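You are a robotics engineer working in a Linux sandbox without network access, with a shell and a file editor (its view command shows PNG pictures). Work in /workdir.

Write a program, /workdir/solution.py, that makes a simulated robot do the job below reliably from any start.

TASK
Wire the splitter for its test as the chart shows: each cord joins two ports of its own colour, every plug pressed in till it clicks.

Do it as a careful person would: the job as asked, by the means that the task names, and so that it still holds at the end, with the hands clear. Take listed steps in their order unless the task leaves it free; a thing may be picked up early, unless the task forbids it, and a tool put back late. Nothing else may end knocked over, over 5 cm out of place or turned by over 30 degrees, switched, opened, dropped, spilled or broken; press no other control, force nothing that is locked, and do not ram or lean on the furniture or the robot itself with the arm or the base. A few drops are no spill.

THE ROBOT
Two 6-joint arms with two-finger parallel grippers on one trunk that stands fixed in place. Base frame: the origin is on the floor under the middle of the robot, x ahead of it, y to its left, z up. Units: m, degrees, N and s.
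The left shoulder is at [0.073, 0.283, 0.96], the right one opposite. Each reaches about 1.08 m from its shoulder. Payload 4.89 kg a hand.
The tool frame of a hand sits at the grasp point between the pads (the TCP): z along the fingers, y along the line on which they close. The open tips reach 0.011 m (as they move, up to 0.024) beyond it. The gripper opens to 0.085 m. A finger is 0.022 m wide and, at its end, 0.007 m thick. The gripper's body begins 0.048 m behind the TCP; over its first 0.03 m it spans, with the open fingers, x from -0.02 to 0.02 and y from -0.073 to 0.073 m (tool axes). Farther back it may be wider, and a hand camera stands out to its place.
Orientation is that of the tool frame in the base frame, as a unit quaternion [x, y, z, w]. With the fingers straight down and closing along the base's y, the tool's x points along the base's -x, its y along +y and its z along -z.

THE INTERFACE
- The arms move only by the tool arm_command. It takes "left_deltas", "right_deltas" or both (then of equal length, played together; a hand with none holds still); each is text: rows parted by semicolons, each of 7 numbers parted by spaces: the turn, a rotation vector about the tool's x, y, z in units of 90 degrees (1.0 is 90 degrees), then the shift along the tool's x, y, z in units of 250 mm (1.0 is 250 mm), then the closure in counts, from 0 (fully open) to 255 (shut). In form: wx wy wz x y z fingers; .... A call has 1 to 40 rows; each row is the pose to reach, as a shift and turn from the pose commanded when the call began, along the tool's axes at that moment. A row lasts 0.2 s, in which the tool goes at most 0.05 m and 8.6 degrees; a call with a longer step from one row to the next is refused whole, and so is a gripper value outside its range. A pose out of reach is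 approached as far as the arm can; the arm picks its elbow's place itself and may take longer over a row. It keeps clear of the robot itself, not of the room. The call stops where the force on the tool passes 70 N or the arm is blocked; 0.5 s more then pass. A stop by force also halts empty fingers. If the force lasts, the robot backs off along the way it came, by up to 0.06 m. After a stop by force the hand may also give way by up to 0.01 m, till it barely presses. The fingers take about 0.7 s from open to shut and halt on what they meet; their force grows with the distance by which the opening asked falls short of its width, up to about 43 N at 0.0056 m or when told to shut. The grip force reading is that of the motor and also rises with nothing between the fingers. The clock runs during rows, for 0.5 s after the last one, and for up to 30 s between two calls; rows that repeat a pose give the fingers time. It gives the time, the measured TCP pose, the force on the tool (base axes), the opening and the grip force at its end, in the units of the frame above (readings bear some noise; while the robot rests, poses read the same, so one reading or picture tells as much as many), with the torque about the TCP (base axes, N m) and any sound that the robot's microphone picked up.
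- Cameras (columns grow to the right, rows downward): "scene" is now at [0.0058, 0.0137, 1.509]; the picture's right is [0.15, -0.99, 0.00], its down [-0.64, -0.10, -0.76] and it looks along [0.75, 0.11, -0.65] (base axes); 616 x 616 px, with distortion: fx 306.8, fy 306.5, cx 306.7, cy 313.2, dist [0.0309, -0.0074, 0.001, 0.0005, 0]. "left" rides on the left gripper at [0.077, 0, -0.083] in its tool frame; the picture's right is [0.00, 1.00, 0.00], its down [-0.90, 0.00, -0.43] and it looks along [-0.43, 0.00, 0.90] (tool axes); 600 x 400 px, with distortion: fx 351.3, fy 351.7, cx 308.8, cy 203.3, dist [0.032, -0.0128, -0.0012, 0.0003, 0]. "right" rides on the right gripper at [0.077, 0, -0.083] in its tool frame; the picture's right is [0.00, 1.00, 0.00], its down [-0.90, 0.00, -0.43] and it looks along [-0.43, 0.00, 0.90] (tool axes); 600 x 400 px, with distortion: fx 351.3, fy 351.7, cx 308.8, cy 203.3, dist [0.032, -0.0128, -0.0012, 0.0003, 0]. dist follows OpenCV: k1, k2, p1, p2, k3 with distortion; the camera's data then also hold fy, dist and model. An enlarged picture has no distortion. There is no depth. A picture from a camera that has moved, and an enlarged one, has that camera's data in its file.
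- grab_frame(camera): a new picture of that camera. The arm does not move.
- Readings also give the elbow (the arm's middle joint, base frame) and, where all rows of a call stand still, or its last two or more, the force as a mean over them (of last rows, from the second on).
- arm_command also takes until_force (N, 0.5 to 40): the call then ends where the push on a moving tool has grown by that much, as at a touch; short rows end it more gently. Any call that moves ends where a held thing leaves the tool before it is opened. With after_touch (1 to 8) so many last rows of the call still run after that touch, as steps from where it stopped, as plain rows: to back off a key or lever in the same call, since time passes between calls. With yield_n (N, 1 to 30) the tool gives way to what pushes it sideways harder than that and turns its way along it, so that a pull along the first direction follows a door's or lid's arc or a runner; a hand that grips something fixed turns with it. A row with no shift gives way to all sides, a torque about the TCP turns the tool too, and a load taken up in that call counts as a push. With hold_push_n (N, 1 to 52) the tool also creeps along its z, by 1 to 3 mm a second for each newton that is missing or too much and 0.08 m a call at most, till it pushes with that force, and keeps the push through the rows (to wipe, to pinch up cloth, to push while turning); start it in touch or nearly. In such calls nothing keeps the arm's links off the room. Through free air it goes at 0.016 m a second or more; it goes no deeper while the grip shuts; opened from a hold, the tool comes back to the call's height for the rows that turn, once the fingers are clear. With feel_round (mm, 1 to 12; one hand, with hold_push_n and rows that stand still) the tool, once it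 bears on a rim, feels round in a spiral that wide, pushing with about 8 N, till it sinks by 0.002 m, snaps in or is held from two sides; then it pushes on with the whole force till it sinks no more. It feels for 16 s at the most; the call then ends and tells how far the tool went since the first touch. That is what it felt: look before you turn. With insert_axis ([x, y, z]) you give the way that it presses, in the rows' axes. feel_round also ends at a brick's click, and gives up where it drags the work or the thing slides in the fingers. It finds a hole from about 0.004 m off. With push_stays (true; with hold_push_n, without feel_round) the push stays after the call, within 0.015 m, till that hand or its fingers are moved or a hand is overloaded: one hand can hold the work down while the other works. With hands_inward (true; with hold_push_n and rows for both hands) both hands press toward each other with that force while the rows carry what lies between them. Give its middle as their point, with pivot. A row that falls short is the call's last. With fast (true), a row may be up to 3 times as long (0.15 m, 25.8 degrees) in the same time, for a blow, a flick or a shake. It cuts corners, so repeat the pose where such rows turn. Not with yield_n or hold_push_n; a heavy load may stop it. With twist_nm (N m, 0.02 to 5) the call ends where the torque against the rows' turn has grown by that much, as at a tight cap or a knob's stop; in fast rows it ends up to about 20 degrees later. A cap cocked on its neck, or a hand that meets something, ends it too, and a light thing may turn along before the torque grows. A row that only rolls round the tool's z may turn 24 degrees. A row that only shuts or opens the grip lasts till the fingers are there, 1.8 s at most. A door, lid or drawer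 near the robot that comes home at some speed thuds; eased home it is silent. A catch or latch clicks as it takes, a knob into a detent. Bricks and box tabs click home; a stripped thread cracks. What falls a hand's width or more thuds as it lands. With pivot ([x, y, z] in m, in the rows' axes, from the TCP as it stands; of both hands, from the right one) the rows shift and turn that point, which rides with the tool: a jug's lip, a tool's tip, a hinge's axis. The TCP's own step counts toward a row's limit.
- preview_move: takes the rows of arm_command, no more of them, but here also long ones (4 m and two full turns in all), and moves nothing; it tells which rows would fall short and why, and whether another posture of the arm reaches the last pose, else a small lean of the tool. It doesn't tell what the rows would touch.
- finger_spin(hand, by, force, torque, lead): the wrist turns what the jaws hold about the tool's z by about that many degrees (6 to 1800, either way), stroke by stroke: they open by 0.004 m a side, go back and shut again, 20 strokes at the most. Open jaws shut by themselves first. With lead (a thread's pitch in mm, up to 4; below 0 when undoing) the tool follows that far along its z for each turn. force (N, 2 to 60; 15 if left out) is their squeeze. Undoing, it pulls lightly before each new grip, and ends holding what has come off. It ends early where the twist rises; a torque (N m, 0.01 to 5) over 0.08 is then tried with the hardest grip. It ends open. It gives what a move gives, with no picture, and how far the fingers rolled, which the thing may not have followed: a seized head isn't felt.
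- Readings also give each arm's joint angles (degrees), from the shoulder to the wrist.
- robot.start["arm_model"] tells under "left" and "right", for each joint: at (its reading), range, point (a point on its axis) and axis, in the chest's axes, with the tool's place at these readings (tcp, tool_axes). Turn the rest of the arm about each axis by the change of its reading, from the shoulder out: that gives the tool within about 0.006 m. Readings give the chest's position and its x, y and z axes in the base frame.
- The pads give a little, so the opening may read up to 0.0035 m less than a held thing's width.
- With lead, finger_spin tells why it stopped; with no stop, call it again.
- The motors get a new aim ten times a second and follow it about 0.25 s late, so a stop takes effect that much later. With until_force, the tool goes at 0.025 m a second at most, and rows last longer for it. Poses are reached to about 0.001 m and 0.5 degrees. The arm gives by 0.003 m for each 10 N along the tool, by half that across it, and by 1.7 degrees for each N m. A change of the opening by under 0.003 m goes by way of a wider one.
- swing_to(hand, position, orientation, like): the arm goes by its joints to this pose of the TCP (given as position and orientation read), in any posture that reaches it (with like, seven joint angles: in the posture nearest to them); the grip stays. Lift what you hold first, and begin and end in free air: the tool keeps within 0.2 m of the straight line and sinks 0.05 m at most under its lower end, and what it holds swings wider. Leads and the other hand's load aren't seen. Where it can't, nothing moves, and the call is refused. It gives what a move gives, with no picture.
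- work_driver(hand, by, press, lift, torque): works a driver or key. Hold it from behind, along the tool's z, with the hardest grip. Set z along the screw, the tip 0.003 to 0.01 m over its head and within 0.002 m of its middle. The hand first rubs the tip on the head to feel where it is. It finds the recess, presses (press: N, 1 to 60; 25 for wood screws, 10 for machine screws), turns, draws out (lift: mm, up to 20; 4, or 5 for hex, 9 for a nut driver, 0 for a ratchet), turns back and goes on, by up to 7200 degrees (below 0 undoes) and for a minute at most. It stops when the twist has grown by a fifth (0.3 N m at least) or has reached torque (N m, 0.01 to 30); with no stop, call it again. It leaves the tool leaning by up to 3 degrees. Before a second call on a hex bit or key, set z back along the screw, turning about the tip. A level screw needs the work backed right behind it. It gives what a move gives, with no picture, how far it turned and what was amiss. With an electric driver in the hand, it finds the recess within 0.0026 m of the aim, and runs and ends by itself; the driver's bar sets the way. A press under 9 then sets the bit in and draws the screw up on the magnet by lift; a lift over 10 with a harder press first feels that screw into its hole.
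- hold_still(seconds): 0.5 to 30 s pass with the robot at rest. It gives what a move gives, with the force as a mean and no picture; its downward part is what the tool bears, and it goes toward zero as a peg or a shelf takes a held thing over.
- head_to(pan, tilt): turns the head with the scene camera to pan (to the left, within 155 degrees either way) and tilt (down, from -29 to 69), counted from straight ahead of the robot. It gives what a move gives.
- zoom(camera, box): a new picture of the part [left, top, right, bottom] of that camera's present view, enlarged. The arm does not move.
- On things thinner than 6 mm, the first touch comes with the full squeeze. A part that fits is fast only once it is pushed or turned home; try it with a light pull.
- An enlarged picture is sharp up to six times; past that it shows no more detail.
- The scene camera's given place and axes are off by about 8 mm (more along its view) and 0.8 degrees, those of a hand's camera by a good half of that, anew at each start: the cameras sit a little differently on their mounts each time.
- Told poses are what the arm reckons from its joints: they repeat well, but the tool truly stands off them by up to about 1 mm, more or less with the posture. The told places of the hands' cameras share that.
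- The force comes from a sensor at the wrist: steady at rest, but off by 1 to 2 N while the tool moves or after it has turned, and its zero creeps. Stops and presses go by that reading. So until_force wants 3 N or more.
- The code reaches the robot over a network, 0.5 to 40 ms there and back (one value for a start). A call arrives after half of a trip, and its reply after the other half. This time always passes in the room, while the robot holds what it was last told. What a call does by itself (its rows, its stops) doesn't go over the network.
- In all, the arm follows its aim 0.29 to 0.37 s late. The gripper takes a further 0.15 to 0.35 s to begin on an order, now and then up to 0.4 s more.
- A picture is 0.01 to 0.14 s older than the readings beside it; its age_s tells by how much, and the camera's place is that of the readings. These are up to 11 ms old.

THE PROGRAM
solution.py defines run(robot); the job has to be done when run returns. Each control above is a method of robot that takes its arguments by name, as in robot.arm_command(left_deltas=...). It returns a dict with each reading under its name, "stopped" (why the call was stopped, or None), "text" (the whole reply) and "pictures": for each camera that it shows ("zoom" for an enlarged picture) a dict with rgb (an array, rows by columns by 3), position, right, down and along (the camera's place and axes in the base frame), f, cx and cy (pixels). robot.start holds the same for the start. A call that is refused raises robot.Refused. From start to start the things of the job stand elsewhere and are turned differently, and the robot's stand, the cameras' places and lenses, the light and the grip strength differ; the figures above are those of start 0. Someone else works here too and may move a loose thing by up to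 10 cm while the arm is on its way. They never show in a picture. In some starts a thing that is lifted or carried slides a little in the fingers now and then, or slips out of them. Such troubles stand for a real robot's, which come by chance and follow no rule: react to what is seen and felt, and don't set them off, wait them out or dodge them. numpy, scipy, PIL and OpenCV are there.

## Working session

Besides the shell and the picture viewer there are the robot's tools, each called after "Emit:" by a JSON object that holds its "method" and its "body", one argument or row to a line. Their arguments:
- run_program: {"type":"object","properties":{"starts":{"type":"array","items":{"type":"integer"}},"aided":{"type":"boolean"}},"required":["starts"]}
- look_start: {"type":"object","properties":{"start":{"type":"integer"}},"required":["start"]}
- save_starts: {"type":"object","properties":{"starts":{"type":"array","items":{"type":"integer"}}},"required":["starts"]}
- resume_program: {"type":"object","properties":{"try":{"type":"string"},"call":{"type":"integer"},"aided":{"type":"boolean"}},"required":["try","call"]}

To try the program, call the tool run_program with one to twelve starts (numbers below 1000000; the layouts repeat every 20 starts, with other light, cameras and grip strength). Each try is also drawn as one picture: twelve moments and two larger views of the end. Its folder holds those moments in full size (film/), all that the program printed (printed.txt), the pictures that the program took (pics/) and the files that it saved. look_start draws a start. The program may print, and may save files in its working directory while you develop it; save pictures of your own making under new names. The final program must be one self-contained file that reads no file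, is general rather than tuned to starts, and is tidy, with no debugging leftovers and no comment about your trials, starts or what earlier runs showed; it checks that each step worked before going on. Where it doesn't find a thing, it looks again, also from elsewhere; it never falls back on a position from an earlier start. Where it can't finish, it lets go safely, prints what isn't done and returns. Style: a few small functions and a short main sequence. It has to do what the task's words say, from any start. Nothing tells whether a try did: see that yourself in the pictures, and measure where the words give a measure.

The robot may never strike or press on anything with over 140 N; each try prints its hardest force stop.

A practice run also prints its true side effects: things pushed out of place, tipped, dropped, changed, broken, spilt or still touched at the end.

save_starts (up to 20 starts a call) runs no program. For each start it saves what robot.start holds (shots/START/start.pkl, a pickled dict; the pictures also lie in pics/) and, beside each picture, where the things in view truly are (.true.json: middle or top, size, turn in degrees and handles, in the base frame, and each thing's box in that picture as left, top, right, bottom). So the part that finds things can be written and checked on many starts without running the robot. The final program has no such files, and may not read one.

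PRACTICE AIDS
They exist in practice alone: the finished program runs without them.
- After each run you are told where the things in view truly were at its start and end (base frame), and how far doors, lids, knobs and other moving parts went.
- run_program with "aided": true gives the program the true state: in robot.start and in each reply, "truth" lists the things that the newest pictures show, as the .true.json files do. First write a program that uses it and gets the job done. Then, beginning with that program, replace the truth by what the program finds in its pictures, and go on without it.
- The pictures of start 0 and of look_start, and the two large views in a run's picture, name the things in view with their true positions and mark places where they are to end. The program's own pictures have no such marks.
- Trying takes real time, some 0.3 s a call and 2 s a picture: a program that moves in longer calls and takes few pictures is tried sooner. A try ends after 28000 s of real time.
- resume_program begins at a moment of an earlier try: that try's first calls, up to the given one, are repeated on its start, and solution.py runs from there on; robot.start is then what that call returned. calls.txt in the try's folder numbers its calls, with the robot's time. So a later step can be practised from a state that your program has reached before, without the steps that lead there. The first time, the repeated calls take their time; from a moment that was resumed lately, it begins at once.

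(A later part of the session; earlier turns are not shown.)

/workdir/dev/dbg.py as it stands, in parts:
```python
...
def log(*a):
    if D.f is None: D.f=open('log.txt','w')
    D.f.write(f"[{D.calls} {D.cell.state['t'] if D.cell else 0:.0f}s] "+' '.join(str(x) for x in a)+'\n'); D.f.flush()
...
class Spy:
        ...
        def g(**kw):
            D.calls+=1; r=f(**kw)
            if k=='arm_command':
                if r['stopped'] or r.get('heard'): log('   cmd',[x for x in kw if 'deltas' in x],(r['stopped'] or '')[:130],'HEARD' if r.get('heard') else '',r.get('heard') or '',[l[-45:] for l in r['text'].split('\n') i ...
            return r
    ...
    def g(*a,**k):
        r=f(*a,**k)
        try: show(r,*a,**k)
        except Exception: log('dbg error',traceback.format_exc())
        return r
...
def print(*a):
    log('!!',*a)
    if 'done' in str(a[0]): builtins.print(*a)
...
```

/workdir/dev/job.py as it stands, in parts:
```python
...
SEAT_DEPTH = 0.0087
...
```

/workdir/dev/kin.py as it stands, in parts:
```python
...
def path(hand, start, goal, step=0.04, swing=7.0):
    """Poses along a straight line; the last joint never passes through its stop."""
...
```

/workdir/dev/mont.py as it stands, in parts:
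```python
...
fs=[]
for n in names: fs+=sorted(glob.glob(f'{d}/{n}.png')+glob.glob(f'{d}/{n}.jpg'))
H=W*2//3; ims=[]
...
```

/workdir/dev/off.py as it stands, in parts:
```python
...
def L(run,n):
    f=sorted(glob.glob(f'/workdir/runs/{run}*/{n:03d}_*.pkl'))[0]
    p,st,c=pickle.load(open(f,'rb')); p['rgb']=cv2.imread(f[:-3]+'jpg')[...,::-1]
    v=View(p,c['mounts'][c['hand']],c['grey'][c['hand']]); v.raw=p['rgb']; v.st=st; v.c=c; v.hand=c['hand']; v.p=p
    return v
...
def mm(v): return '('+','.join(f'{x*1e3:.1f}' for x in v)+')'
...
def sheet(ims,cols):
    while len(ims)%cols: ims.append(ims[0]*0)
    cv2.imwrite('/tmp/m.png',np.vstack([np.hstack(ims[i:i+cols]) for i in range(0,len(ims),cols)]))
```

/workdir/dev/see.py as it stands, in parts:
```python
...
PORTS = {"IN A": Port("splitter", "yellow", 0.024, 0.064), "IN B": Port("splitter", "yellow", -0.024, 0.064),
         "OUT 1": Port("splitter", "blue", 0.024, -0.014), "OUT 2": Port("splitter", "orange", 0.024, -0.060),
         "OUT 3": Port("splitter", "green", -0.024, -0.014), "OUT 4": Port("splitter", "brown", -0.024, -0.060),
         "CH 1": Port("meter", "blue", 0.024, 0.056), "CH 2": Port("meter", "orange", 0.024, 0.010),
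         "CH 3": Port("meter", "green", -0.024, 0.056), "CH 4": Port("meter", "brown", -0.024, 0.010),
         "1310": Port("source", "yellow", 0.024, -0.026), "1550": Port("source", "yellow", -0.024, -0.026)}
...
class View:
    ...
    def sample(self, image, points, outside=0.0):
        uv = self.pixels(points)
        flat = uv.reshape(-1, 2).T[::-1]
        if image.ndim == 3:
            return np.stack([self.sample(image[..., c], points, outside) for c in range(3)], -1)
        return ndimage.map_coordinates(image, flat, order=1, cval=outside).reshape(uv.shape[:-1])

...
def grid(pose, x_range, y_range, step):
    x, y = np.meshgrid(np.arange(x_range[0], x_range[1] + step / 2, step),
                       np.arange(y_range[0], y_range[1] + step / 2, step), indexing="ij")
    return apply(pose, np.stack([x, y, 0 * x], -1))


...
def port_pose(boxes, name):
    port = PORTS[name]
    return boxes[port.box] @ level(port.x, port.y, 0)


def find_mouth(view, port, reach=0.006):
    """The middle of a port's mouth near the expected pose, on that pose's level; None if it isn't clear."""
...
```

```bash
cd /workdir; for d in runs/012*; do echo $d; grep -E '=====|!!|HEARD|height |laid|Trace|Error|real' $d/log.txt | sed -E 's/cmd .*HEARD/HEARD/; s/\[.(e|ce) the first touch://' | cut -c1-150 | tr '\n' ' ' | sed 's/\[[0-9]* [0-9]*s\] =====/\n&/g' | sed -E 's/ \[[0-9]+ [0-9]+s\]  / /g'; echo; done
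```

```text
runs/012_start0

[28 32s] ===== 1310 real 41   HEARD snap  [-0.0004, -0.0007, -0.008]'] height 0.6 
[57 84s] ===== IN A real 95   HEARD snap  [-0.0007, 0.0002, -0.0081]'] height 0.3 
[86 142s] ===== CH 1 real 161   HEARD snap  [0.0006, -0.0003, -0.0102]'] height -2.0 
[115 187s] ===== OUT 1 real 211 [120 194s] !! OUT 1: the blue plug can't be grasped where it lies 
[124 202s] ===== OUT 1 real 221 [129 209s] !! OUT 1: the blue plug can't be grasped where it lies 
[133 217s] ===== OUT 1 real 231 [138 224s] !! OUT 1: the blue plug can't be grasped where it lies 
[142 232s] ===== OUT 1 real 240 [147 239s] !! OUT 1: the blue plug can't be grasped where it lies 
[151 247s] ===== OUT 1 real 250 [156 254s] !! OUT 1: the blue plug can't be grasped where it lies 
[160 262s] ===== CH 2 real 259   HEARD snap  [-0.0005, 0.0002, -0.008]'] height 0.3 
[189 306s] ===== OUT 2 real 315   HEARD snap [' the first touch: [-0.0005, -0.0002, -0.0082]'] height 0.5 
[218 363s] ===== CH 4 real 395   HEARD snap  [-0.0012, 0.0001, -0.0082]'] height -0.4 
[247 411s] ===== OUT 4 real 468 [258 427s] !! OUT 4: no way to pass the plug from hand to hand laid (700.1,98.9,915.3) z[-0.01 -0.   -1.  ] 
[269 446s] ===== OUT 4 real 509 [280 463s] !! OUT 4: no way to pass the plug from hand to hand laid (700.2,99.5,915.8) z[ 0. -0. -1.] 
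[291 482s] ===== OUT 4 real 542 [302 499s] !! OUT 4: no way to pass the plug from hand to hand laid (700.0,99.5,915.7) z[ 0. -0. -1.] 
[313 519s] ===== OUT 4 real 575 [324 536s] !! OUT 4: no way to pass the plug from hand to hand laid (699.7,99.5,916.4) z[ 0.   -0.01 -1.  ] 
[335 556s] ===== OUT 4 real 606 [346 573s] !! OUT 4: no way to pass the plug from hand to hand laid (699.9,100.2,916.0) z[ 0.01  0.01 -1.  ] 
[357 592s] ===== CH 3 real 649   HEARD snap  [-0.0008, 0.0002, -0.0079]'] height -1.9 
[386 638s] ===== OUT 3 real 729 [397 652s] !! OUT 3: no way to pass the plug from hand to hand laid (689.4,51.3,916.3) z[ 0.  0. -1.] 
[408 670s] ===== OUT 3 real 775 [419 684s] !! OUT 3: no way to pass the plug from hand to hand laid (689.4,59.4,915.7) z[-0. -0. -1.] 
[430 701s] ===== OUT 3 real 809 [441 715s] !! OUT 3: no way to pass the plug from hand to hand laid (699.6,69.8,915.6) z[-0.  0. -1.] 
[452 731s] ===== OUT 3 real 846 [463 744s] !! OUT 3: no way to pass the plug from hand to hand laid (699.8,69.6,916.2) z[-0.  0. -1.] 
[474 760s] ===== OUT 3 real 878 [485 774s] !! OUT 3: no way to pass the plug from hand to hand laid (699.5,70.3,916.1) z[-0.  0. -1.] 
[496 790s] ===== 1550 real 911   HEARD snap  [0.0006, 0.0009, -0.0082]'] height 8.7 
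[525 842s] ===== IN B real 989 [530 848s] !! IN B: the yellow plug isn't where it was seen 
[534 857s] ===== IN B real 1000 [539 863s] !! IN B: the yellow plug isn't where it was seen 
[543 872s] ===== IN B real 1012 [548 878s] !! IN B: the yellow plug isn't where it was seen 
[552 887s] ===== IN B real 1024 [559 895s] !! IN B: the yellow plug isn't where it was seen 
[563 904s] ===== IN B real 1037 [568 910s] !! IN B: the yellow plug isn't where it was seen [576 924s] !! not done: ['IN B', 'OUT 1', 'OUT 3', 'OUT 4'] [576 924s] real 1052 
runs/012_start1

[28 31s] ===== 1310 real 42   HEARD snap [' the first touch: [-0.0009, -0.0002, -0.0078]'] height -0.4 
[57 82s] ===== IN A real 98 [62 89s] !! IN A: the yellow plug isn't where it was seen 
[66 97s] ===== IN A real 107 [77 110s] !! IN A: no way to pass the plug from hand to hand laid (700.4,99.8,915.7) z[-0.   -0.01 -1.  ] 
[88 127s] ===== IN A real 135 [99 140s] !! IN A: no way to pass the plug from hand to hand laid (699.7,99.5,915.7) z[ 0.  0. -1.] 
[110 156s] ===== IN A real 160 [121 169s] !! IN A: no way to pass the plug from hand to hand laid (700.2,99.8,916.6) z[ 0.  0. -1.] 
[132 187s] ===== IN A real 191 [143 200s] !! IN A: no way to pass the plug from hand to hand laid (699.2,99.6,915.4) z[-0.01  0.   -1.  ] 
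[154 216s] ===== CH 1 real 218   HEARD snap  [-0.0006, 0.0003, -0.008]'] height -1.1 
[183 260s] ===== OUT 1 real 263   HEARD snap ['ince the first touch: [-0.0008, 0.0, -0.0078]'] height -1.0 
[212 315s] ===== CH 2 real 331   HEARD snap [' the first touch: [-0.0005, -0.0001, -0.0081]'] height 0.1 
[241 362s] ===== OUT 2 real 381   HEARD snap ['ince the first touch: [-0.0006, 0.0, -0.0079]'] height -0.0 
[270 417s] ===== CH 4 real 464   HEARD snap ['ince the first touch: [-0.0005, 0.0, -0.0076]'] height -0.5 
[299 460s] ===== OUT 4 real 527 [309 473s] !! OUT 4: the fingers shut to 12.4 mm, not on the brown plug alone 
[313 482s] ===== OUT 4 real 553 [318 487s] !! OUT 4: the brown plug isn't where it was seen 
[322 495s] ===== OUT 4 real 562 [332 507s] !! OUT 4: the fingers shut to 12.8 mm, not on the brown plug alone 
[336 516s] ===== OUT 4 real 588 [346 527s] !! OUT 4: the fingers shut to 12.8 mm, not on the brown plug alone 
[350 537s] ===== OUT 4 real 615 [360 550s] !! OUT 4: the fingers shut to 12.8 mm, not on the brown plug alone 
[364 558s] ===== CH 3 real 649   HEARD snap ['ince the first touch: [-0.0008, 0.0, -0.0082]'] height -2.1 
[393 600s] ===== OUT 3 real 716 [419 646s] !! OUT 3: the right hand fell short of its goal laid (700.4,18.8,930.2) z[ 0.   -0.01 -1.  ] 
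[430 664s] ===== OUT 3 real 832 [441 677s] !! OUT 3: no way to pass the plug from hand to hand laid (699.3,19.6,916.1) z[-0.01 -0.   -1.  ] 
[452 693s] ===== OUT 3 real 863 [490 807s] !! OUT 3: the green plug didn't click into OUT 3 laid (699.1,29.1,928.1) z[-0. -0. -1.] 
[501 823s] ===== OUT 3 real 1190 [511 835s] !! OUT 3: the fingers shut to 12.8 mm, not on the green plug alone 
[515 843s] ===== OUT 3 real 1219 [525 856s] !! OUT 3: the fingers shut to 12.8 mm, not on the green plug alone 
[529 864s] ===== 1550 real 1241   HEARD snap ['ince the first touch: [-0.0004, 0.0, -0.0078]'] height 4.5 
[561 923s] ===== IN B real 1323 [599 1041s] !! IN B: the yellow plug didn't click into IN B laid (709.9,100.1,930.5) z[ 0.  0. -1.] 
[610 1057s] ===== IN B real 1550 [648 1175s] !! IN B: the yellow plug didn't click into IN B laid (701.0,119.8,930.8) z[ 0.  0. -1.] 
[659 1190s] ===== IN B real 1781 [666 1199s] !! IN B: the yellow plug isn't where it was seen 
[670 1209s] ===== IN B real 1793 [677 1218s] !! IN B: the yellow plug isn't where it was seen 
[681 1228s] ===== IN B real 1805 [688 1237s] !! IN B: the yellow plug isn't where it was seen [696 1251s] !! not done: ['IN A', 'IN B', 'OUT 3', 'OUT 4'] [696 1251s] real 1820 
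runs/012_start2

[28 30s] ===== 1310 real 40   HEARD snap [' the first touch: [-0.0002, -0.0003, -0.0074]'] height -0.2 
[57 81s] ===== IN A real 93 [62 87s] !! IN A: the yellow plug isn't where it was seen 
[66 95s] ===== IN A real 103 [71 102s] !! IN A: the yellow plug isn't where it was seen 
[75 110s] ===== IN A real 112 [80 117s] !! IN A: the yellow plug isn't where it was seen 
[84 125s] ===== IN A real 121 [89 131s] !! IN A: the yellow plug isn't where it was seen 
[93 139s] ===== IN A real 131 [98 146s] !! IN A: the yellow plug isn't where it was seen 
[102 154s] ===== CH 1 real 140   HEARD snap  [-0.0016, -0.0012, -0.008]'] height -2.1 
[131 202s] ===== OUT 1 real 200 [142 217s] !! OUT 1: no way to pass the plug from hand to hand laid (671.2,-99.9,919.9) z[ 0. -0. -1.] 
[153 233s] ===== OUT 1 real 230 [164 246s] !! OUT 1: no way to pass the plug from hand to hand laid (660.4,-99.3,916.1) z[ 0.  0. -1.] 
[175 262s] ===== OUT 1 real 257 [186 274s] !! OUT 1: no way to pass the plug from hand to hand laid (660.4,-100.0,915.9) z[ 0.  0. -1.] 
[197 291s] ===== OUT 1 real 284 [208 303s] !! OUT 1: no way to pass the plug from hand to hand laid (660.7,-100.3,917.0) z[-0.  0. -1.] 
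[219 320s] ===== OUT 1 real 310 [230 333s] !! OUT 1: no way to pass the plug from hand to hand laid (659.6,-99.7,916.0) z[-0. -0. -1.] 
[241 349s] ===== CH 2 real 336   HEARD snap ['ince the first touch: [-0.0006, 0.0, -0.0081]'] height -1.3 
[270 391s] ===== OUT 2 real 389   HEARD snap [' the first touch: [-0.0002, -0.0001, -0.0075]'] height -0.1 
[299 447s] ===== CH 4 real 476   HEARD snap [' the first touch: [-0.0011, -0.0003, -0.0083]'] height 7.6 
[328 492s] ===== OUT 4 real 533 [331 495s] !! OUT 4: neither hand can grasp the plug where it lies 
[335 503s] ===== OUT 4 real 540 [338 506s] !! OUT 4: neither hand can grasp the plug where it lies 
[342 516s] ===== OUT 4 real 547 [345 519s] !! OUT 4: neither hand can grasp the plug where it lies 
[349 529s] ===== OUT 4 real 555 [352 532s] !! OUT 4: neither hand can grasp the plug where it lies 
[356 542s] ===== OUT 4 real 563 [359 545s] !! OUT 4: neither hand can grasp the plug where it lies 
[363 553s] ===== CH 3 real 571 [381 585s] !! CH 3: the right hand shut to 16.8 mm on the green plug laid (700.1,-90.2,916.7) z[ 0. -0. -1.] 
[392 605s] ===== CH 3 real 665   HEARD snap  [-0.0003, 0.0003, -0.0077]'] height -2.6 
[421 647s] ===== OUT 3 real 738   HEARD snap  [-0.0006, 0.0003, -0.0074]'] height -2.2 
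[450 690s] ===== 1550 real 801 [455 698s] !! 1550: the yellow plug isn't where it was seen 
[459 706s] ===== 1550 real 813 [464 713s] !! 1550: the yellow plug isn't where it was seen 
[468 720s] ===== 1550 real 826 [473 727s] !! 1550: the yellow plug isn't where it was seen 
[477 735s] ===== 1550 real 836 [482 742s] !! 1550: the yellow plug isn't where it was seen 
[486 750s] ===== 1550 real 846 [491 756s] !! 1550: the yellow plug isn't where it was seen 
[495 764s] ===== IN B real 856 [500 772s] !! IN B: the yellow plug isn't where it was seen 
[504 780s] ===== IN B real 867 [509 787s] !! IN B: the yellow plug isn't where it was seen 
[513 795s] ===== IN B real 878 [520 803s] !! IN B: the yellow plug isn't where it was seen 
[524 812s] ===== IN B real 889 [535 826s] !! IN B: no way to pass the plug from hand to hand laid (740.1,79.9,916.2) z[-0.01  0.   -1.  ] 
[546 842s] ===== IN B real 924 [557 855s] !! IN B: no way to pass the plug from hand to hand laid (740.4,79.5,915.8) z[ 0. -0. -1.] [572 876s] !! not done: ['1550', 'IN A', 'IN B', 'OUT 1', 'OUT 4'] [572 876s] real 963 
runs/012_start3

[28 31s] ===== 1310 real 42   HEARD snap  [0.0004, -0.0002, -0.0072]'] height 0.6 
[57 91s] ===== IN A real 102   HEARD snap [' the first touch: [-0.0006, -0.0002, -0.0075]'] height -0.2 
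[86 134s] ===== CH 1 real 161   HEARD snap  [-0.0011, 0.0002, -0.0078]'] height -2.5 
[115 176s] ===== OUT 1 real 210 [153 270s] !! OUT 1: the blue plug didn't click into OUT 1 laid (690.3,0.1,927.6) z[-0.  0. -1.] 
[164 286s] ===== OUT 1 real 355   HEARD snap  [-0.0016, 0.0005, -0.0085]'] height -3.5 
[193 341s] ===== CH 2 real 428   HEARD snap  [-0.0009, 0.0008, -0.0078]'] height 0.4 
[222 387s] ===== OUT 2 real 491   HEARD snap  [-0.001, 0.0002, -0.0078]'] height -0.8 
[251 442s] ===== CH 4 real 564 [262 456s] !! CH 4: no way to pass the plug from hand to hand laid (700.4,99.2,917.5) z[-0. -0. -1.] 
[273 474s] ===== CH 4 real 604   HEARD snap  [-0.0006, 0.0004, -0.0079]'] height 8.8 
[302 519s] ===== OUT 4 real 692 [313 533s] !! OUT 4: no way to pass the plug from hand to hand laid (689.6,110.4,915.4) z[-0.01  0.01 -1.  ] 
[324 550s] ===== OUT 4 real 743 [335 564s] !! OUT 4: no way to pass the plug from hand to hand laid (689.8,110.1,915.4) z[-0.   -0.01 -1.  ] 
[346 580s] ===== OUT 4 real 784 [357 594s] !! OUT 4: no way to pass the plug from hand to hand laid (690.3,109.9,915.6) z[ 0.  0. -1.] 
[368 610s] ===== OUT 4 real 830 [379 622s] !! OUT 4: no way to pass the plug from hand to hand laid (689.7,110.3,915.5) z[ 0.  0. -1.] 
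[390 638s] ===== OUT 4 real 867 [401 651s] !! OUT 4: no way to pass the plug from hand to hand laid (688.1,110.3,916.0) z[-0.01 -0.   -1.  ] 
[412 667s] ===== CH 3 real 906   HEARD snap  [-0.0011, 0.0001, -0.008]'] height -2.2 
[441 709s] ===== OUT 3 real 984 [452 722s] !! OUT 3: no way to pass the plug from hand to hand laid (700.3,-80.2,916.2) z[ 0.01 -0.   -1.  ] 
[463 739s] ===== OUT 3 real 1021   HEARD snap [' the first touch: [-0.0026, -0.0005, -0.0102]'] height -1.6 
[492 797s] ===== 1550 real 1121 [503 812s] !! 1550: no way to pass the plug from hand to hand laid (700.4,29.5,915.2) z[ 0.01 -0.   -1.  ] 
[514 829s] ===== 1550 real 1164 [525 844s] !! 1550: no way to pass the plug from hand to hand laid (700.1,29.9,915.6) z[ 0.    0.01 -1.  ] 
[536 860s] ===== 1550 real 1204 [547 874s] !! 1550: no way to pass the plug from hand to hand laid (699.9,29.0,916.2) z[ 0. -0. -1.] 
[558 892s] ===== 1550 real 1247 [569 906s] !! 1550: no way to pass the plug from hand to hand laid (699.5,29.9,915.8) z[ 0.  0. -1.] 
[580 923s] ===== 1550 real 1291 [591 937s] !! 1550: no way to pass the plug from hand to hand laid (700.2,29.8,916.4) z[ 0. -0. -1.] 
[602 954s] ===== IN B real 1332 [613 968s] !! IN B: no way to pass the plug from hand to hand laid (700.1,29.9,915.3) z[ 0.    0.01 -1.  ] 
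[624 986s] ===== IN B real 1378 [635 1000s] !! IN B: no way to pass the plug from hand to hand laid (699.3,29.8,916.3) z[ 0.  0. -1.] 
[646 1016s] ===== IN B real 1416 [657 1031s] !! IN B: no way to pass the plug from hand to hand laid (699.5,29.3,915.7) z[-0. -0. -1.] 
[668 1048s] ===== IN B real 1459 [679 1062s] !! IN B: no way to pass the plug from hand to hand laid (699.8,29.2,915.1) z[-0. -0. -1.] 
[690 1078s] ===== IN B real 1506 [701 1093s] !! IN B: no way to pass the plug from hand to hand laid (699.7,30.2,915.7) z[ 0. -0. -1.] [716 1114s] !! not done: ['1550', 'IN B', 'OUT 4'] [716 1114s] real 1550 
```

```bash
cd /workdir
cat > dev/sum.py <<'EOF'
import sys,glob,re
for d in sorted(glob.glob(f'/workdir/runs/{sys.argv[1]}*')):
    out=[]; last=None
    for l in open(d+'/log.txt'):
        m=re.match(r'\[(\d+) (\d+)s\] (.*)',l)
        if not m: out.append(l.strip()[:150]); continue
        c,t,x=m.groups()
        if x.startswith('====='):
            n=x[6:].split(' real')[0]; out.append(('| '+n if n!=last else '/')+f'@{c}'); last=n
        elif x.startswith('!!'): out.append('{'+re.sub(r'^.{3,5}: ','',x[3:])[:60]+'}')
        elif 'HEARD' in x:
            h=x.split('HEARD')[1].split('[')[0].strip(); out.append('+' if h=='snap' else f'<{h}>')
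        elif x.startswith(' laid'): out.append('laid')
        elif x.startswith(' *'): out.append(x[2:])
        elif x.startswith(' height'):
            h=x.split()[1]
            if h=='None' or abs(float(h))>2.5: out.append('h'+h)
        elif x.startswith('real'): out.append(f'[{t}s sim, {x}]')
    print(d.split('/')[-1],' '.join(out))
EOF
python3 - <<'EOF'
import cv2,glob,numpy as np
ims=[cv2.resize(cv2.imread(f),(900,600)) for f in sorted(glob.glob('/workdir/runs/012*/end.jpg'))]
cv2.imwrite('/tmp/m.png',np.vstack([np.hstack(ims[:2]),np.hstack(ims[2:])]))
EOF
```

```text
(no output)
```

View /tmp/m.png

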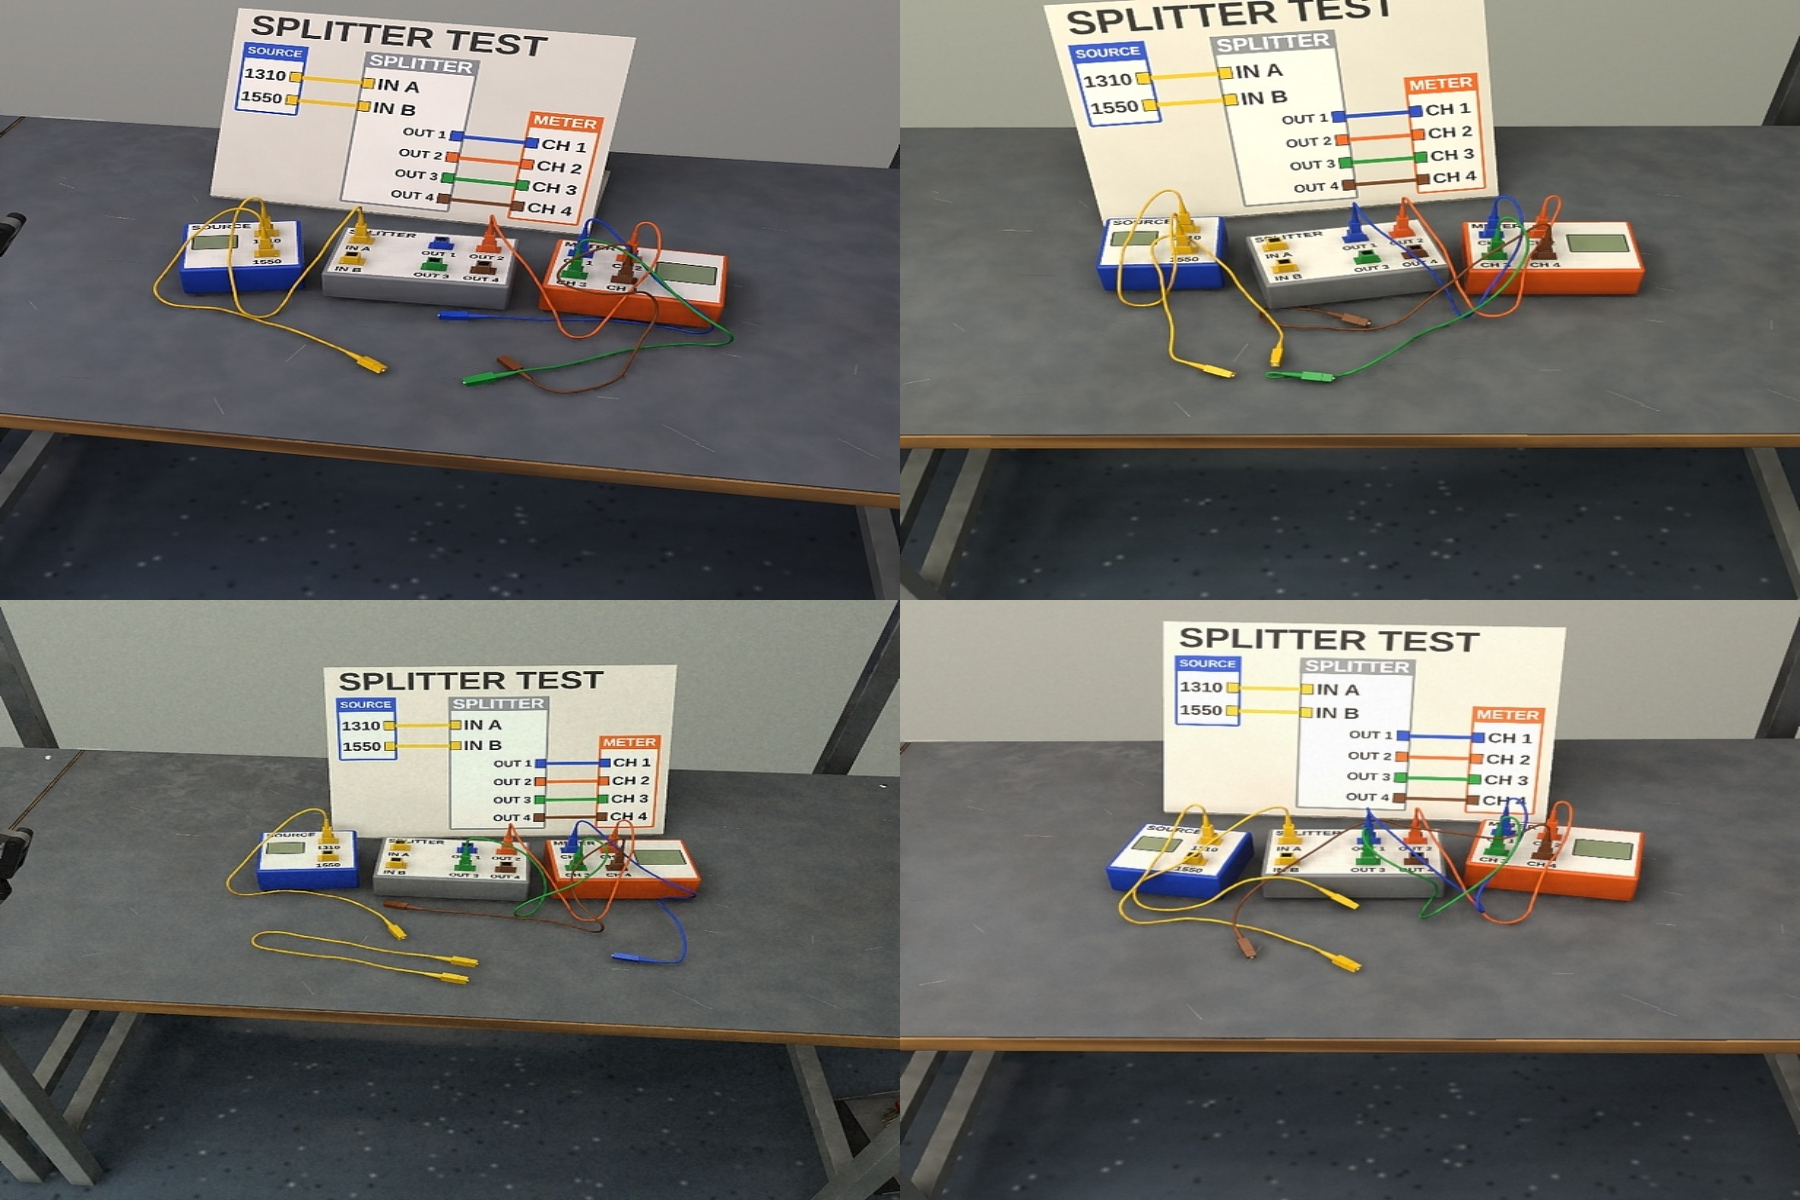

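```bash
cd /workdir; sed -n '/^\[57 /,/^\[66 /p' runs/012_start2/log.txt | cut -c1-200 | head -8; sed -n '/^\[299 /,/^\[336 /p' runs/012_start1/log.txt | cut -c1-200 | head -24; sed -n '/^\[525 /,/^\[534 /p' runs/012_start0/log.txt | cut -c1-200 | head -8; sed -n '/^\[501 /,/^\[515 /p' runs/012_start1/log.txt | cut -c1-200 | head -8
```

```text
[57 81s] ===== IN A real 93
[60 83s]  plugs ['0.99(661.3,23.4,745.0)', '0.99(695.8,14.4,745.0)', '0.86(688.0,161.0,745.0)']
[60 83s]  grasp right -1.50 (672.4,152.0,766.5) z[ 0.  0. -1.]
[62 87s]   fit 025_INA_study_plug_r 0.38 (0.0,-0.4,-1.4) [-0.  1.  1.] (671.6,152.3,744.6) z[0.86 0.51 0.  ]
[62 87s] !! IN A: the yellow plug isn't where it was seen
[66 95s] ===== IN A real 103
[299 460s] ===== OUT 4 real 527
[302 463s]  plugs ['0.91(788.9,24.2,745.0)']
[302 463s]  grasp right -1.50 (778.3,9.7,766.5) z[ 0.  0. -1.]
[304 467s]   fit 093_OUT4_study_plug_r 0.89 (-0.9,0.3,0.7) [ 2.  2. 85.] (778.8,8.9,745.3) z[ 0.55  0.84 -0.  ]
[306 469s]   fit 094_OUT4_study_plug_r 0.90 (-0.8,0.2,3.3) [ 3.  2. 85.] (779.0,8.7,745.4) z[ 0.55  0.84 -0.01]
[309 473s] !! OUT 4: the fingers shut to 12.4 mm, not on the brown plug alone
[313 482s] ===== OUT 4 real 553
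[316 484s]  plugs ['0.88(785.9,22.7,745.0)']
[316 484s]  grasp right -1.50 (775.3,8.2,766.5) z[ 0.  0. -1.]
[318 487s]   fit 097_OUT4_study_plug_r 0.40 (-0.2,0.2,0.9) [-0.  3.  0.] (774.2,10.9,745.2) z[0.64 0.77 0.  ]
[318 487s] !! OUT 4: the brown plug isn't where it was seen
[322 495s] ===== OUT 4 real 562
[325 498s]  plugs ['0.89(785.9,21.2,745.0)']
[325 498s]  grasp right -1.50 (775.3,6.7,766.5) z[ 0.  0. -1.]
[327 502s]   fit 100_OUT4_study_plug_r 0.47 (-0.6,0.4,0.9) [-0.  0. 89.] (774.7,8.3,745.4) z[0.59 0.81 0.01]
[329 503s]   fit 101_OUT4_study_plug_r 0.47 (-0.7,0.2,0.7) [-1.  1. 89.] (775.1,8.6,745.7) z[0.59 0.81 0.01]
[332 507s] !! OUT 4: the fingers shut to 12.8 mm, not on the brown plug alone
[336 516s] ===== OUT 4 real 588
[525 842s] ===== IN B real 989
[528 844s]  plugs ['0.97(718.4,154.7,745.0)']
[528 844s]  grasp right -1.50 (707.8,140.2,766.5) z[ 0.  0. -1.]
[530 848s]   fit 153_INB_study_plug_r 0.42 (1.4,0.8,2.5) [ 0. -3. -1.] (705.4,143.3,745.8) z[ 0.63  0.78 -0.  ]
[530 848s] !! IN B: the yellow plug isn't where it was seen
[534 857s] ===== IN B real 1000
[501 823s] ===== OUT 3 real 1190
[504 826s]  plugs ['0.98(698.1,54.7,745.0)']
[504 826s]  grasp right -1.50 (690.8,38.2,766.5) z[ 0.  0. -1.]
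[506 830s]   fit 147_OUT3_study_plug_r 0.52 (2.0,0.7,1.8) [-3. -4. 89.] (687.3,37.3,745.7) z[ 0.48  0.88 -0.  ]
[508 831s]   fit 148_OUT3_study_plug_r 0.52 (2.2,0.4,2.5) [-5. -3. 88.] (687.3,37.5,746.0) z[0.49 0.87 0.01]
[511 835s] !! OUT 3: the fingers shut to 12.8 mm, not on the green plug alone
[515 843s] ===== OUT 3 real 1219
```

```bash
cd /workdir; cat > dev/mo.py <<'EOF'
# montage by run:number list, e.g. mo.py 4 450 012_start2:25,26 012_start1:93
import sys,cv2,numpy as np,glob,os
cols=int(sys.argv[1]); W=int(sys.argv[2]); H=W*2//3; ims=[]
for a in sys.argv[3:]:
    d,ns=a.split(':'); d='/workdir/runs/'+(d if 'start' in d else d.replace('_','_start'))
    for n in ns.split(','):
        if n.isdigit(): fs=glob.glob(f'{d}/o{int(n):03d}_*.jpg') or glob.glob(f'{d}/{int(n):03d}_*.jpg')
        elif n[0]=='r' and n[1:].isdigit(): fs=glob.glob(f'{d}/{int(n[1:]):03d}_*.jpg')
        else: fs=sorted(glob.glob(f'{d}/{n}.jpg'))
        for f in fs:
            im=cv2.resize(cv2.imread(f),(W,H),interpolation=cv2.INTER_AREA if W<600 else cv2.INTER_CUBIC)
            cv2.putText(im,d.split('start')[-1]+':'+os.path.basename(f)[:-4],(3,14),0,.5,(255,255,0),1); ims.append(im)
while len(ims)%cols: ims.append(np.zeros((H,W,3),np.uint8))
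cv2.imwrite('/tmp/m.png',np.vstack([np.hstack(ims[i:i+cols]) for i in range(0,len(ims),cols)]))
EOF
python3 dev/mo.py 3 520 012_2:25 012_1:93,94,97,147 012_0:153
```

```text
(no output)
```

View /tmp/m.png

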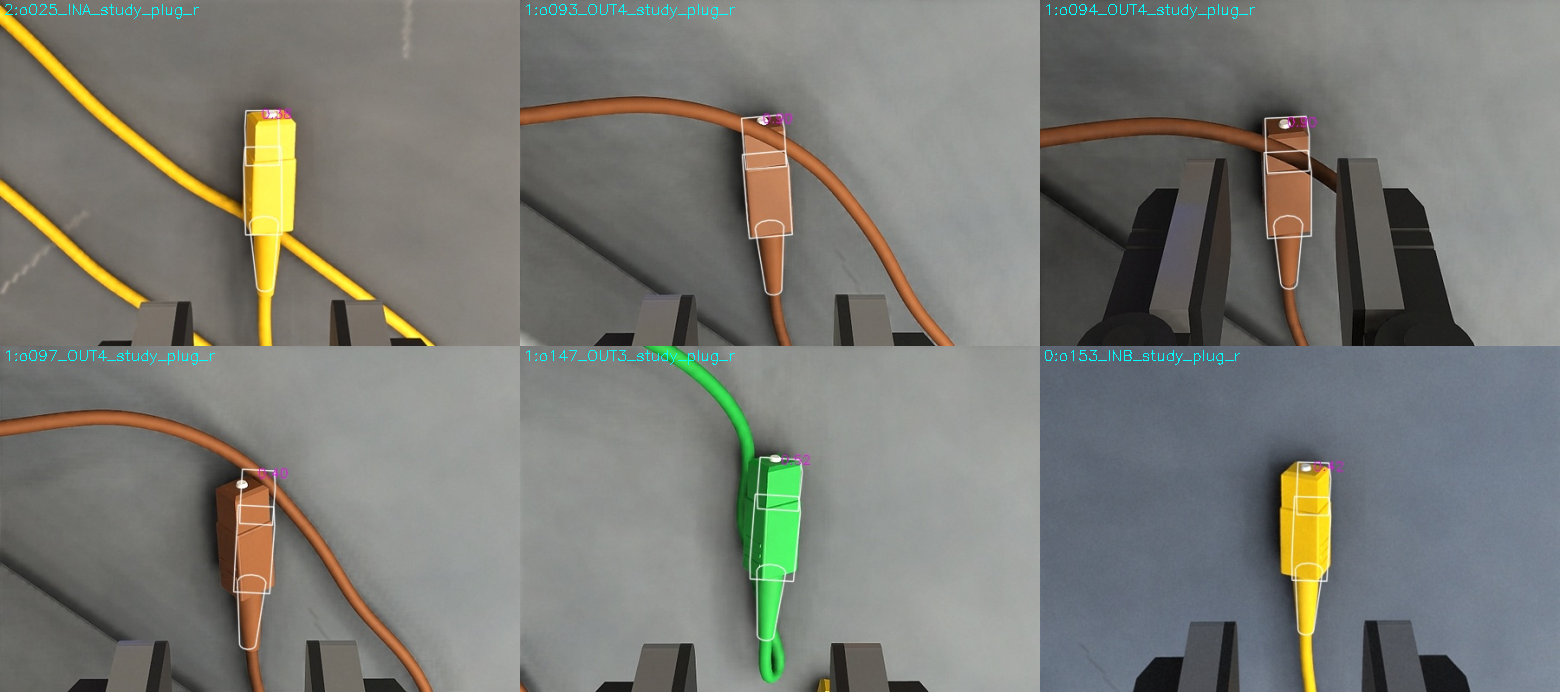

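```bash
cd /workdir; grep -h picked runs/012*/log.txt | awk '{print $4}' | sort | uniq -c | tr '\n' ';'; echo; sed -n '/^\[115 /,/^\[164 /p' runs/012_start3/log.txt | cut -c1-230 | sed 's/stopped in row//' | head -24; sed -n '/^\[393 /,/^\[430 /p' runs/012_start1/log.txt | cut -c1-200 | tail -8;  sed -n '/^\[452 /,/^\[501 /p' runs/012_start1/log.txt | grep -E 'press_in|hold'| cut -c1-200 | head -5; sed -n '/^\[561 /,/^\[610 /p' runs/012_start1/log.txt | grep -E 'press_in|hold' | cut -c1-200 | head -5;  sed -n '/^\[363 /,/^\[392 /p' runs/012_start2/log.txt | cut -c1-200 | tail -6
```

```text
      8 0.0083;     13 0.0084;      7 0.0085;      1 0.0088;      1 0.0092;      1 0.0097;     18 0.0099;     24 0.01;      4 0.0104;
[115 176s] ===== OUT 1 real 210
[118 178s]  plugs ['0.98(805.7,-81.8,745.0)']
[118 178s]  grasp left -1.17 (798.2,-65.3,767.5) z[ 0.08  0.03 -1.  ]
[120 182s]   fit 043_OUT1_study_plug_l 0.78 (2.3,0.8,-0.9) [-2. -2. 87.] (808.9,-67.7,745.8) z[ 0.17 -0.99  0.01]
[122 184s]   fit 044_OUT1_study_plug_l 0.77 (1.9,1.8,-2.3) [ -1.  -3. -11.] (808.3,-66.2,747.6) z[ 0.16 -0.99  0.02]
[126 189s]  picked 0.01 (0.2,0.0,20.7) z[-1.    0.   -0.02]
[126 189s]  plan giver (711.1,-4.0,905.2) z[ 0.42 -0.87 -0.25] plug (720.0,-21.9,900.0) z[-0.81 -0.47  0.34] x [-0.41  0.88  0.24]
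[129 202s]   fit 045_OUT1_hand_over_r 0.88 (-2.1,1.7,0.1) [-0.  1. -1.] (720.1,-23.8,898.0) z[-0.82 -0.45  0.35]
[135 209s]   fit 047_OUT1_inspect_hold_r 0.39 (-0.3,1.1,1.5) [-0. -1. -0.] (718.5,-24.6,897.5) z[-0.82 -0.47  0.34]
[135 209s]  hold 0.01 tool in plug (-7.6,-1.0,39.3) z[ 0.49  0.   -0.87]
[138 221s]   fit 048_OUT1_press_in_r 0.67 (-0.1,0.4,-0.3) [-0. -0. -0.] (918.5,21.3,824.5) z[-0.  0.  1.]
[138 221s]   mouth 048_OUT1_press_in_r (-1.1,0.1,0.0)
[140 222s]    cmd ['right_deltas']  3 (right hand): it sank and bears again, or is held from two sides; the commanded pose is now the measured one   ['ce the first touch: [0.0003, 0.0026, -0.0037]']
[142 235s]   fit 049_OUT1_press_in_r 0.69 (0.3,0.2,0.7) [-0. -1.  0.] (917.9,21.7,824.8) z[-0.01  0.01  1.  ]
[142 235s]   mouth 049_OUT1_press_in_r (0.4,0.1,0.0)
[144 237s]    cmd ['right_deltas']  3 (right hand): it sank and bears again, or is held from two sides; the commanded pose is now the measured one   [' the first touch: [-0.0018, -0.0016, -0.0023]']
[146 246s]   fit 050_OUT1_press_in_r 0.60 (0.5,-0.3,1.1) [ 1. -1. -0.] (918.4,21.4,825.2) z[-0.01 -0.01  1.  ]
[146 246s]   mouth 050_OUT1_press_in_r (-0.0,-0.4,0.0)
[148 247s]    cmd ['right_deltas']  3 (right hand): it sank and bears again, or is held from two sides; the commanded pose is now the measured one   ['ce the first touch: [0.0003, 0.0018, -0.0026]']
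[150 258s]   fit 051_OUT1_press_in_r 0.65 (0.1,-0.1,0.4) [-1. -0. -0.] (918.3,21.5,824.8) z[-0.    0.01  1.  ]
[150 258s]   mouth 051_OUT1_press_in_r (-0.1,0.3,0.0)
[152 259s]    cmd ['right_deltas']  3 (right hand): it sank and bears again, or is held from two sides; the commanded pose is now the measured one   ['ce the first touch: [0.0006, 0.0015, -0.0023]']
[153 270s] !! OUT 1: the blue plug didn't click into OUT 1
[160 277s]    cmd ['right_deltas']  5 (right hand): the force on the tool changed by as much as was asked; the commanded pose now lies on the row's lin   
[413 626s]   fit 125_OUT3_inspect_hold_r 0.64 (-0.7,0.4,1.0) [-1.  0. -1.] (720.8,-18.2,899.9) z[ 0.82 -0.46  0.34]
[413 626s]  hold 0.01 tool in plug (-6.3,-0.3,39.0) z[ 0.5   0.02 -0.87]
[416 633s]   fit 126_OUT3_press_in_r 0.68 (0.2,0.1,-0.6) [ 0. -0. -0.] (871.0,22.4,824.0) z[-0.01  0.    1.  ]
[416 633s]   mouth 126_OUT3_press_in_r None
[419 646s] !! OUT 3: the right hand fell short of its goal
[426 655s]    cmd ['right_deltas'] stopped in row 4 (right hand): the force on the tool changed by as much as was asked; the commanded pose now lies on the row's lin   
[428 659s]  laid (700.4,18.8,930.2) z[ 0.   -0.01 -1.  ]
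[430 664s] ===== OUT 3 real 832
[472 728s]   fit 139_OUT3_inspect_hold_r 0.60 (0.2,-0.3,0.1) [ 0. -5.  0.] (719.4,20.4,900.4) z[-0.76 -0.56  0.32]
[472 728s]  hold 0.01 tool in plug (-4.2,-0.3,41.4) z[ 0.42 -0.01 -0.91]
[475 740s]   fit 140_OUT3_press_in_r 0.87 (0.1,-0.6,0.2) [ 0. -0.  0.] (871.2,22.9,824.6) z[-0.01  0.    1.  ]
[475 740s]   mouth 140_OUT3_press_in_r None
[479 752s]   fit 141_OUT3_press_in_r 0.89 (0.3,0.1,-0.4) [-0. -1.  0.] (870.8,21.1,819.1) z[-0.  0.  1.]
[581 950s]   fit 170_INB_inspect_hold_r 0.77 (-0.2,-0.8,0.1) [-0.  1. -0.] (720.4,127.4,900.2) z[0.67 0.67 0.33]
[581 950s]  hold 0.01 tool in plug (-7.9,0.6,40.8) z[ 0.51  0.   -0.86]
[584 957s]   fit 171_INB_press_in_l 1.00 (0.9,0.2,0.5) [-0. -2. -0.] (867.2,101.4,825.5) z[-0.04 -0.    1.  ]
[584 957s]   mouth 171_INB_press_in_l None
[588 978s]   fit 172_INB_press_in_l 0.94 (0.3,-0.0,-0.0) [ 0. -1. -0.] (866.8,101.4,819.6) z[-0. -0.  1.]
[374 568s]  picked 0.0085 (0.2,0.0,21.8) z[-1.    0.   -0.01]
[374 568s]  plan giver (727.4,-83.1,914.6) z[-0.33 -0.67 -0.67] plug (720.0,-97.5,900.0) z[ 0.66 -0.66  0.34] x [ 0.67  0.33 -0.66]
[377 574s]   fit 113_CH3_hand_over_r 0.76 (-0.1,-2.5,-0.9) [ 0. -0.  0.] (718.6,-98.6,898.1) z[ 0.66 -0.67  0.34]
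[381 585s] !! CH 3: the right hand shut to 16.8 mm on the green plug
[390 600s]  laid (700.1,-90.2,916.7) z[ 0. -0. -1.]
[392 605s] ===== CH 3 real 665
```

```bash
cd /workdir; python3 dev/mo.py 4 450 012_3:45,46,47,48 012_1:126,140,141,171,172 012_2:113; grep -A3 -E '^\[(584|586|588) ' runs/012_start1/log.txt | cut -c1-250 | grep cmd | head -3; grep -E '^\[(477|481) ' runs/012_start1/log.txt | cut -c1-250
```

```text
(no output)
```

View /tmp/m.png

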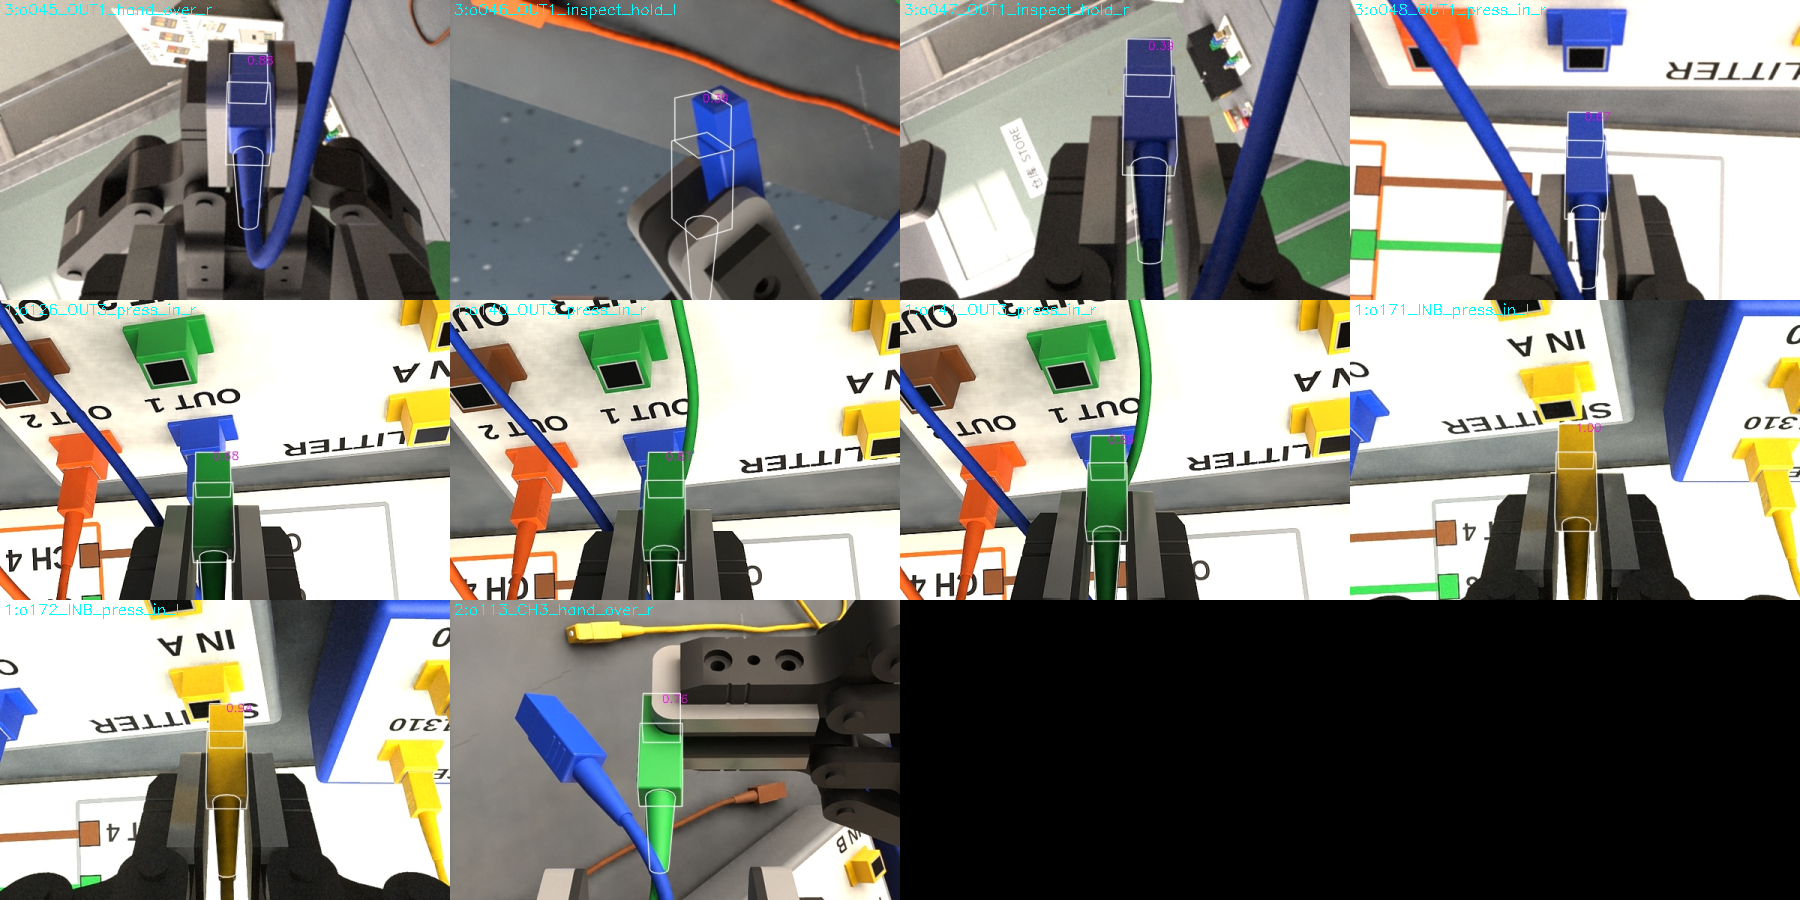

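```bash
cd /workdir; cat > /tmp/t.py <<'EOF'
exec(open('/workdir/dev/off.py').read())
import os
for f in sorted(glob.glob('/workdir/runs/012_start1/[0-9]*_f_l.pkl'))[8:30]:
    n=int(os.path.basename(f)[:3]); v=L('012_start1',n)
    r=[find_mouth(v,port_pose(v.c['boxes'],k),0.015) for k in ('IN A','IN B')]
    print(os.path.basename(f)[:-8],v.st['t'],[None if m is None else mm(m-port_pose(v.c['boxes'],k)[:3,3]) for m,k in zip(r,('IN A','IN B'))])
EOF
python3 /tmp/t.py
```

```text
014_1310 41.1 [None, None]
023_INA 84.8 [None, None]
026_INA 99.5 [None, '(-7.1,-6.3,0.0)']
031_INA 129.4 [None, None]
036_INA 158.7 [None, None]
041_INA 189.0 [None, '(-7.6,-6.0,0.0)']
046_CH1 218.9 [None, None]
055_OUT1 262.1 [None, None]
064_CH2 318.0 [None, None]
073_OUT2 364.3 [None, None]
082_CH4 419.0 [None, None]
091_OUT4 463.3 [None, None]
095_OUT4 483.9 [None, None]
098_OUT4 497.7 [None, None]
102_OUT4 517.9 [None, None]
106_OUT4 540.3 [None, None]
110_CH3 560.5 [None, '(-7.2,-6.0,0.0)']
119_OUT3 603.2 [None, None]
128_OUT3 666.7 [None, None]
132_OUT3 681.8 ['(9.2,-1.8,0.0)', None]
133_OUT3 695.5 [None, None]
145_OUT3 825.9 [None, None]
```

```bash
cd /workdir; cat > /tmp/t.py <<'EOF'
exec(open('/workdir/dev/off.py').read())
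ims=[]
for n in (15,24,56,74,83,92,111,120):
    v=L('012_start1',n); B=v.c['boxes']; G=grid(B['splitter'],(-.12,.09),(-.16,.12),.0007)[::-1,::-1]
    im=np.clip(v.sample(v.raw.astype(np.float32),G),0,255).astype(np.uint8)[...,::-1].copy()
    for k,p in PORTS.items():
        if p.box=='splitter': cv2.circle(im,(int((.12-p.y)/.0007),int((.09-p.x)/.0007)),9,(255,0,255),1)
    cv2.putText(im,str(n),(5,20),0,.6,(255,255,0),1); ims.append(im)
sheet(ims,4)
EOF
python3 /tmp/t.py; head -4 runs/012_start1/log.txt | cut -c1-200
```

```text
[28 31s]  adjust 85 {'splitter': '(893.8,38.3,802.0)3.0', 'meter': '(892.4,-166.0,802.0)-0.1', 'source': '(904.1,208.2,802.0)2.9'}
[28 31s]  adjust 91 {'splitter': '(893.8,38.4,802.1)3.0', 'meter': '(892.4,-166.0,802.1)-0.1', 'source': '(904.3,208.1,802.1)2.8'}
[28 31s]  adjust 91 {'splitter': '(893.8,38.4,802.2)3.0', 'meter': '(892.4,-165.9,802.2)-0.1', 'source': '(904.3,208.1,802.2)2.8'}
[28 31s] ===== 1310 real 42
```

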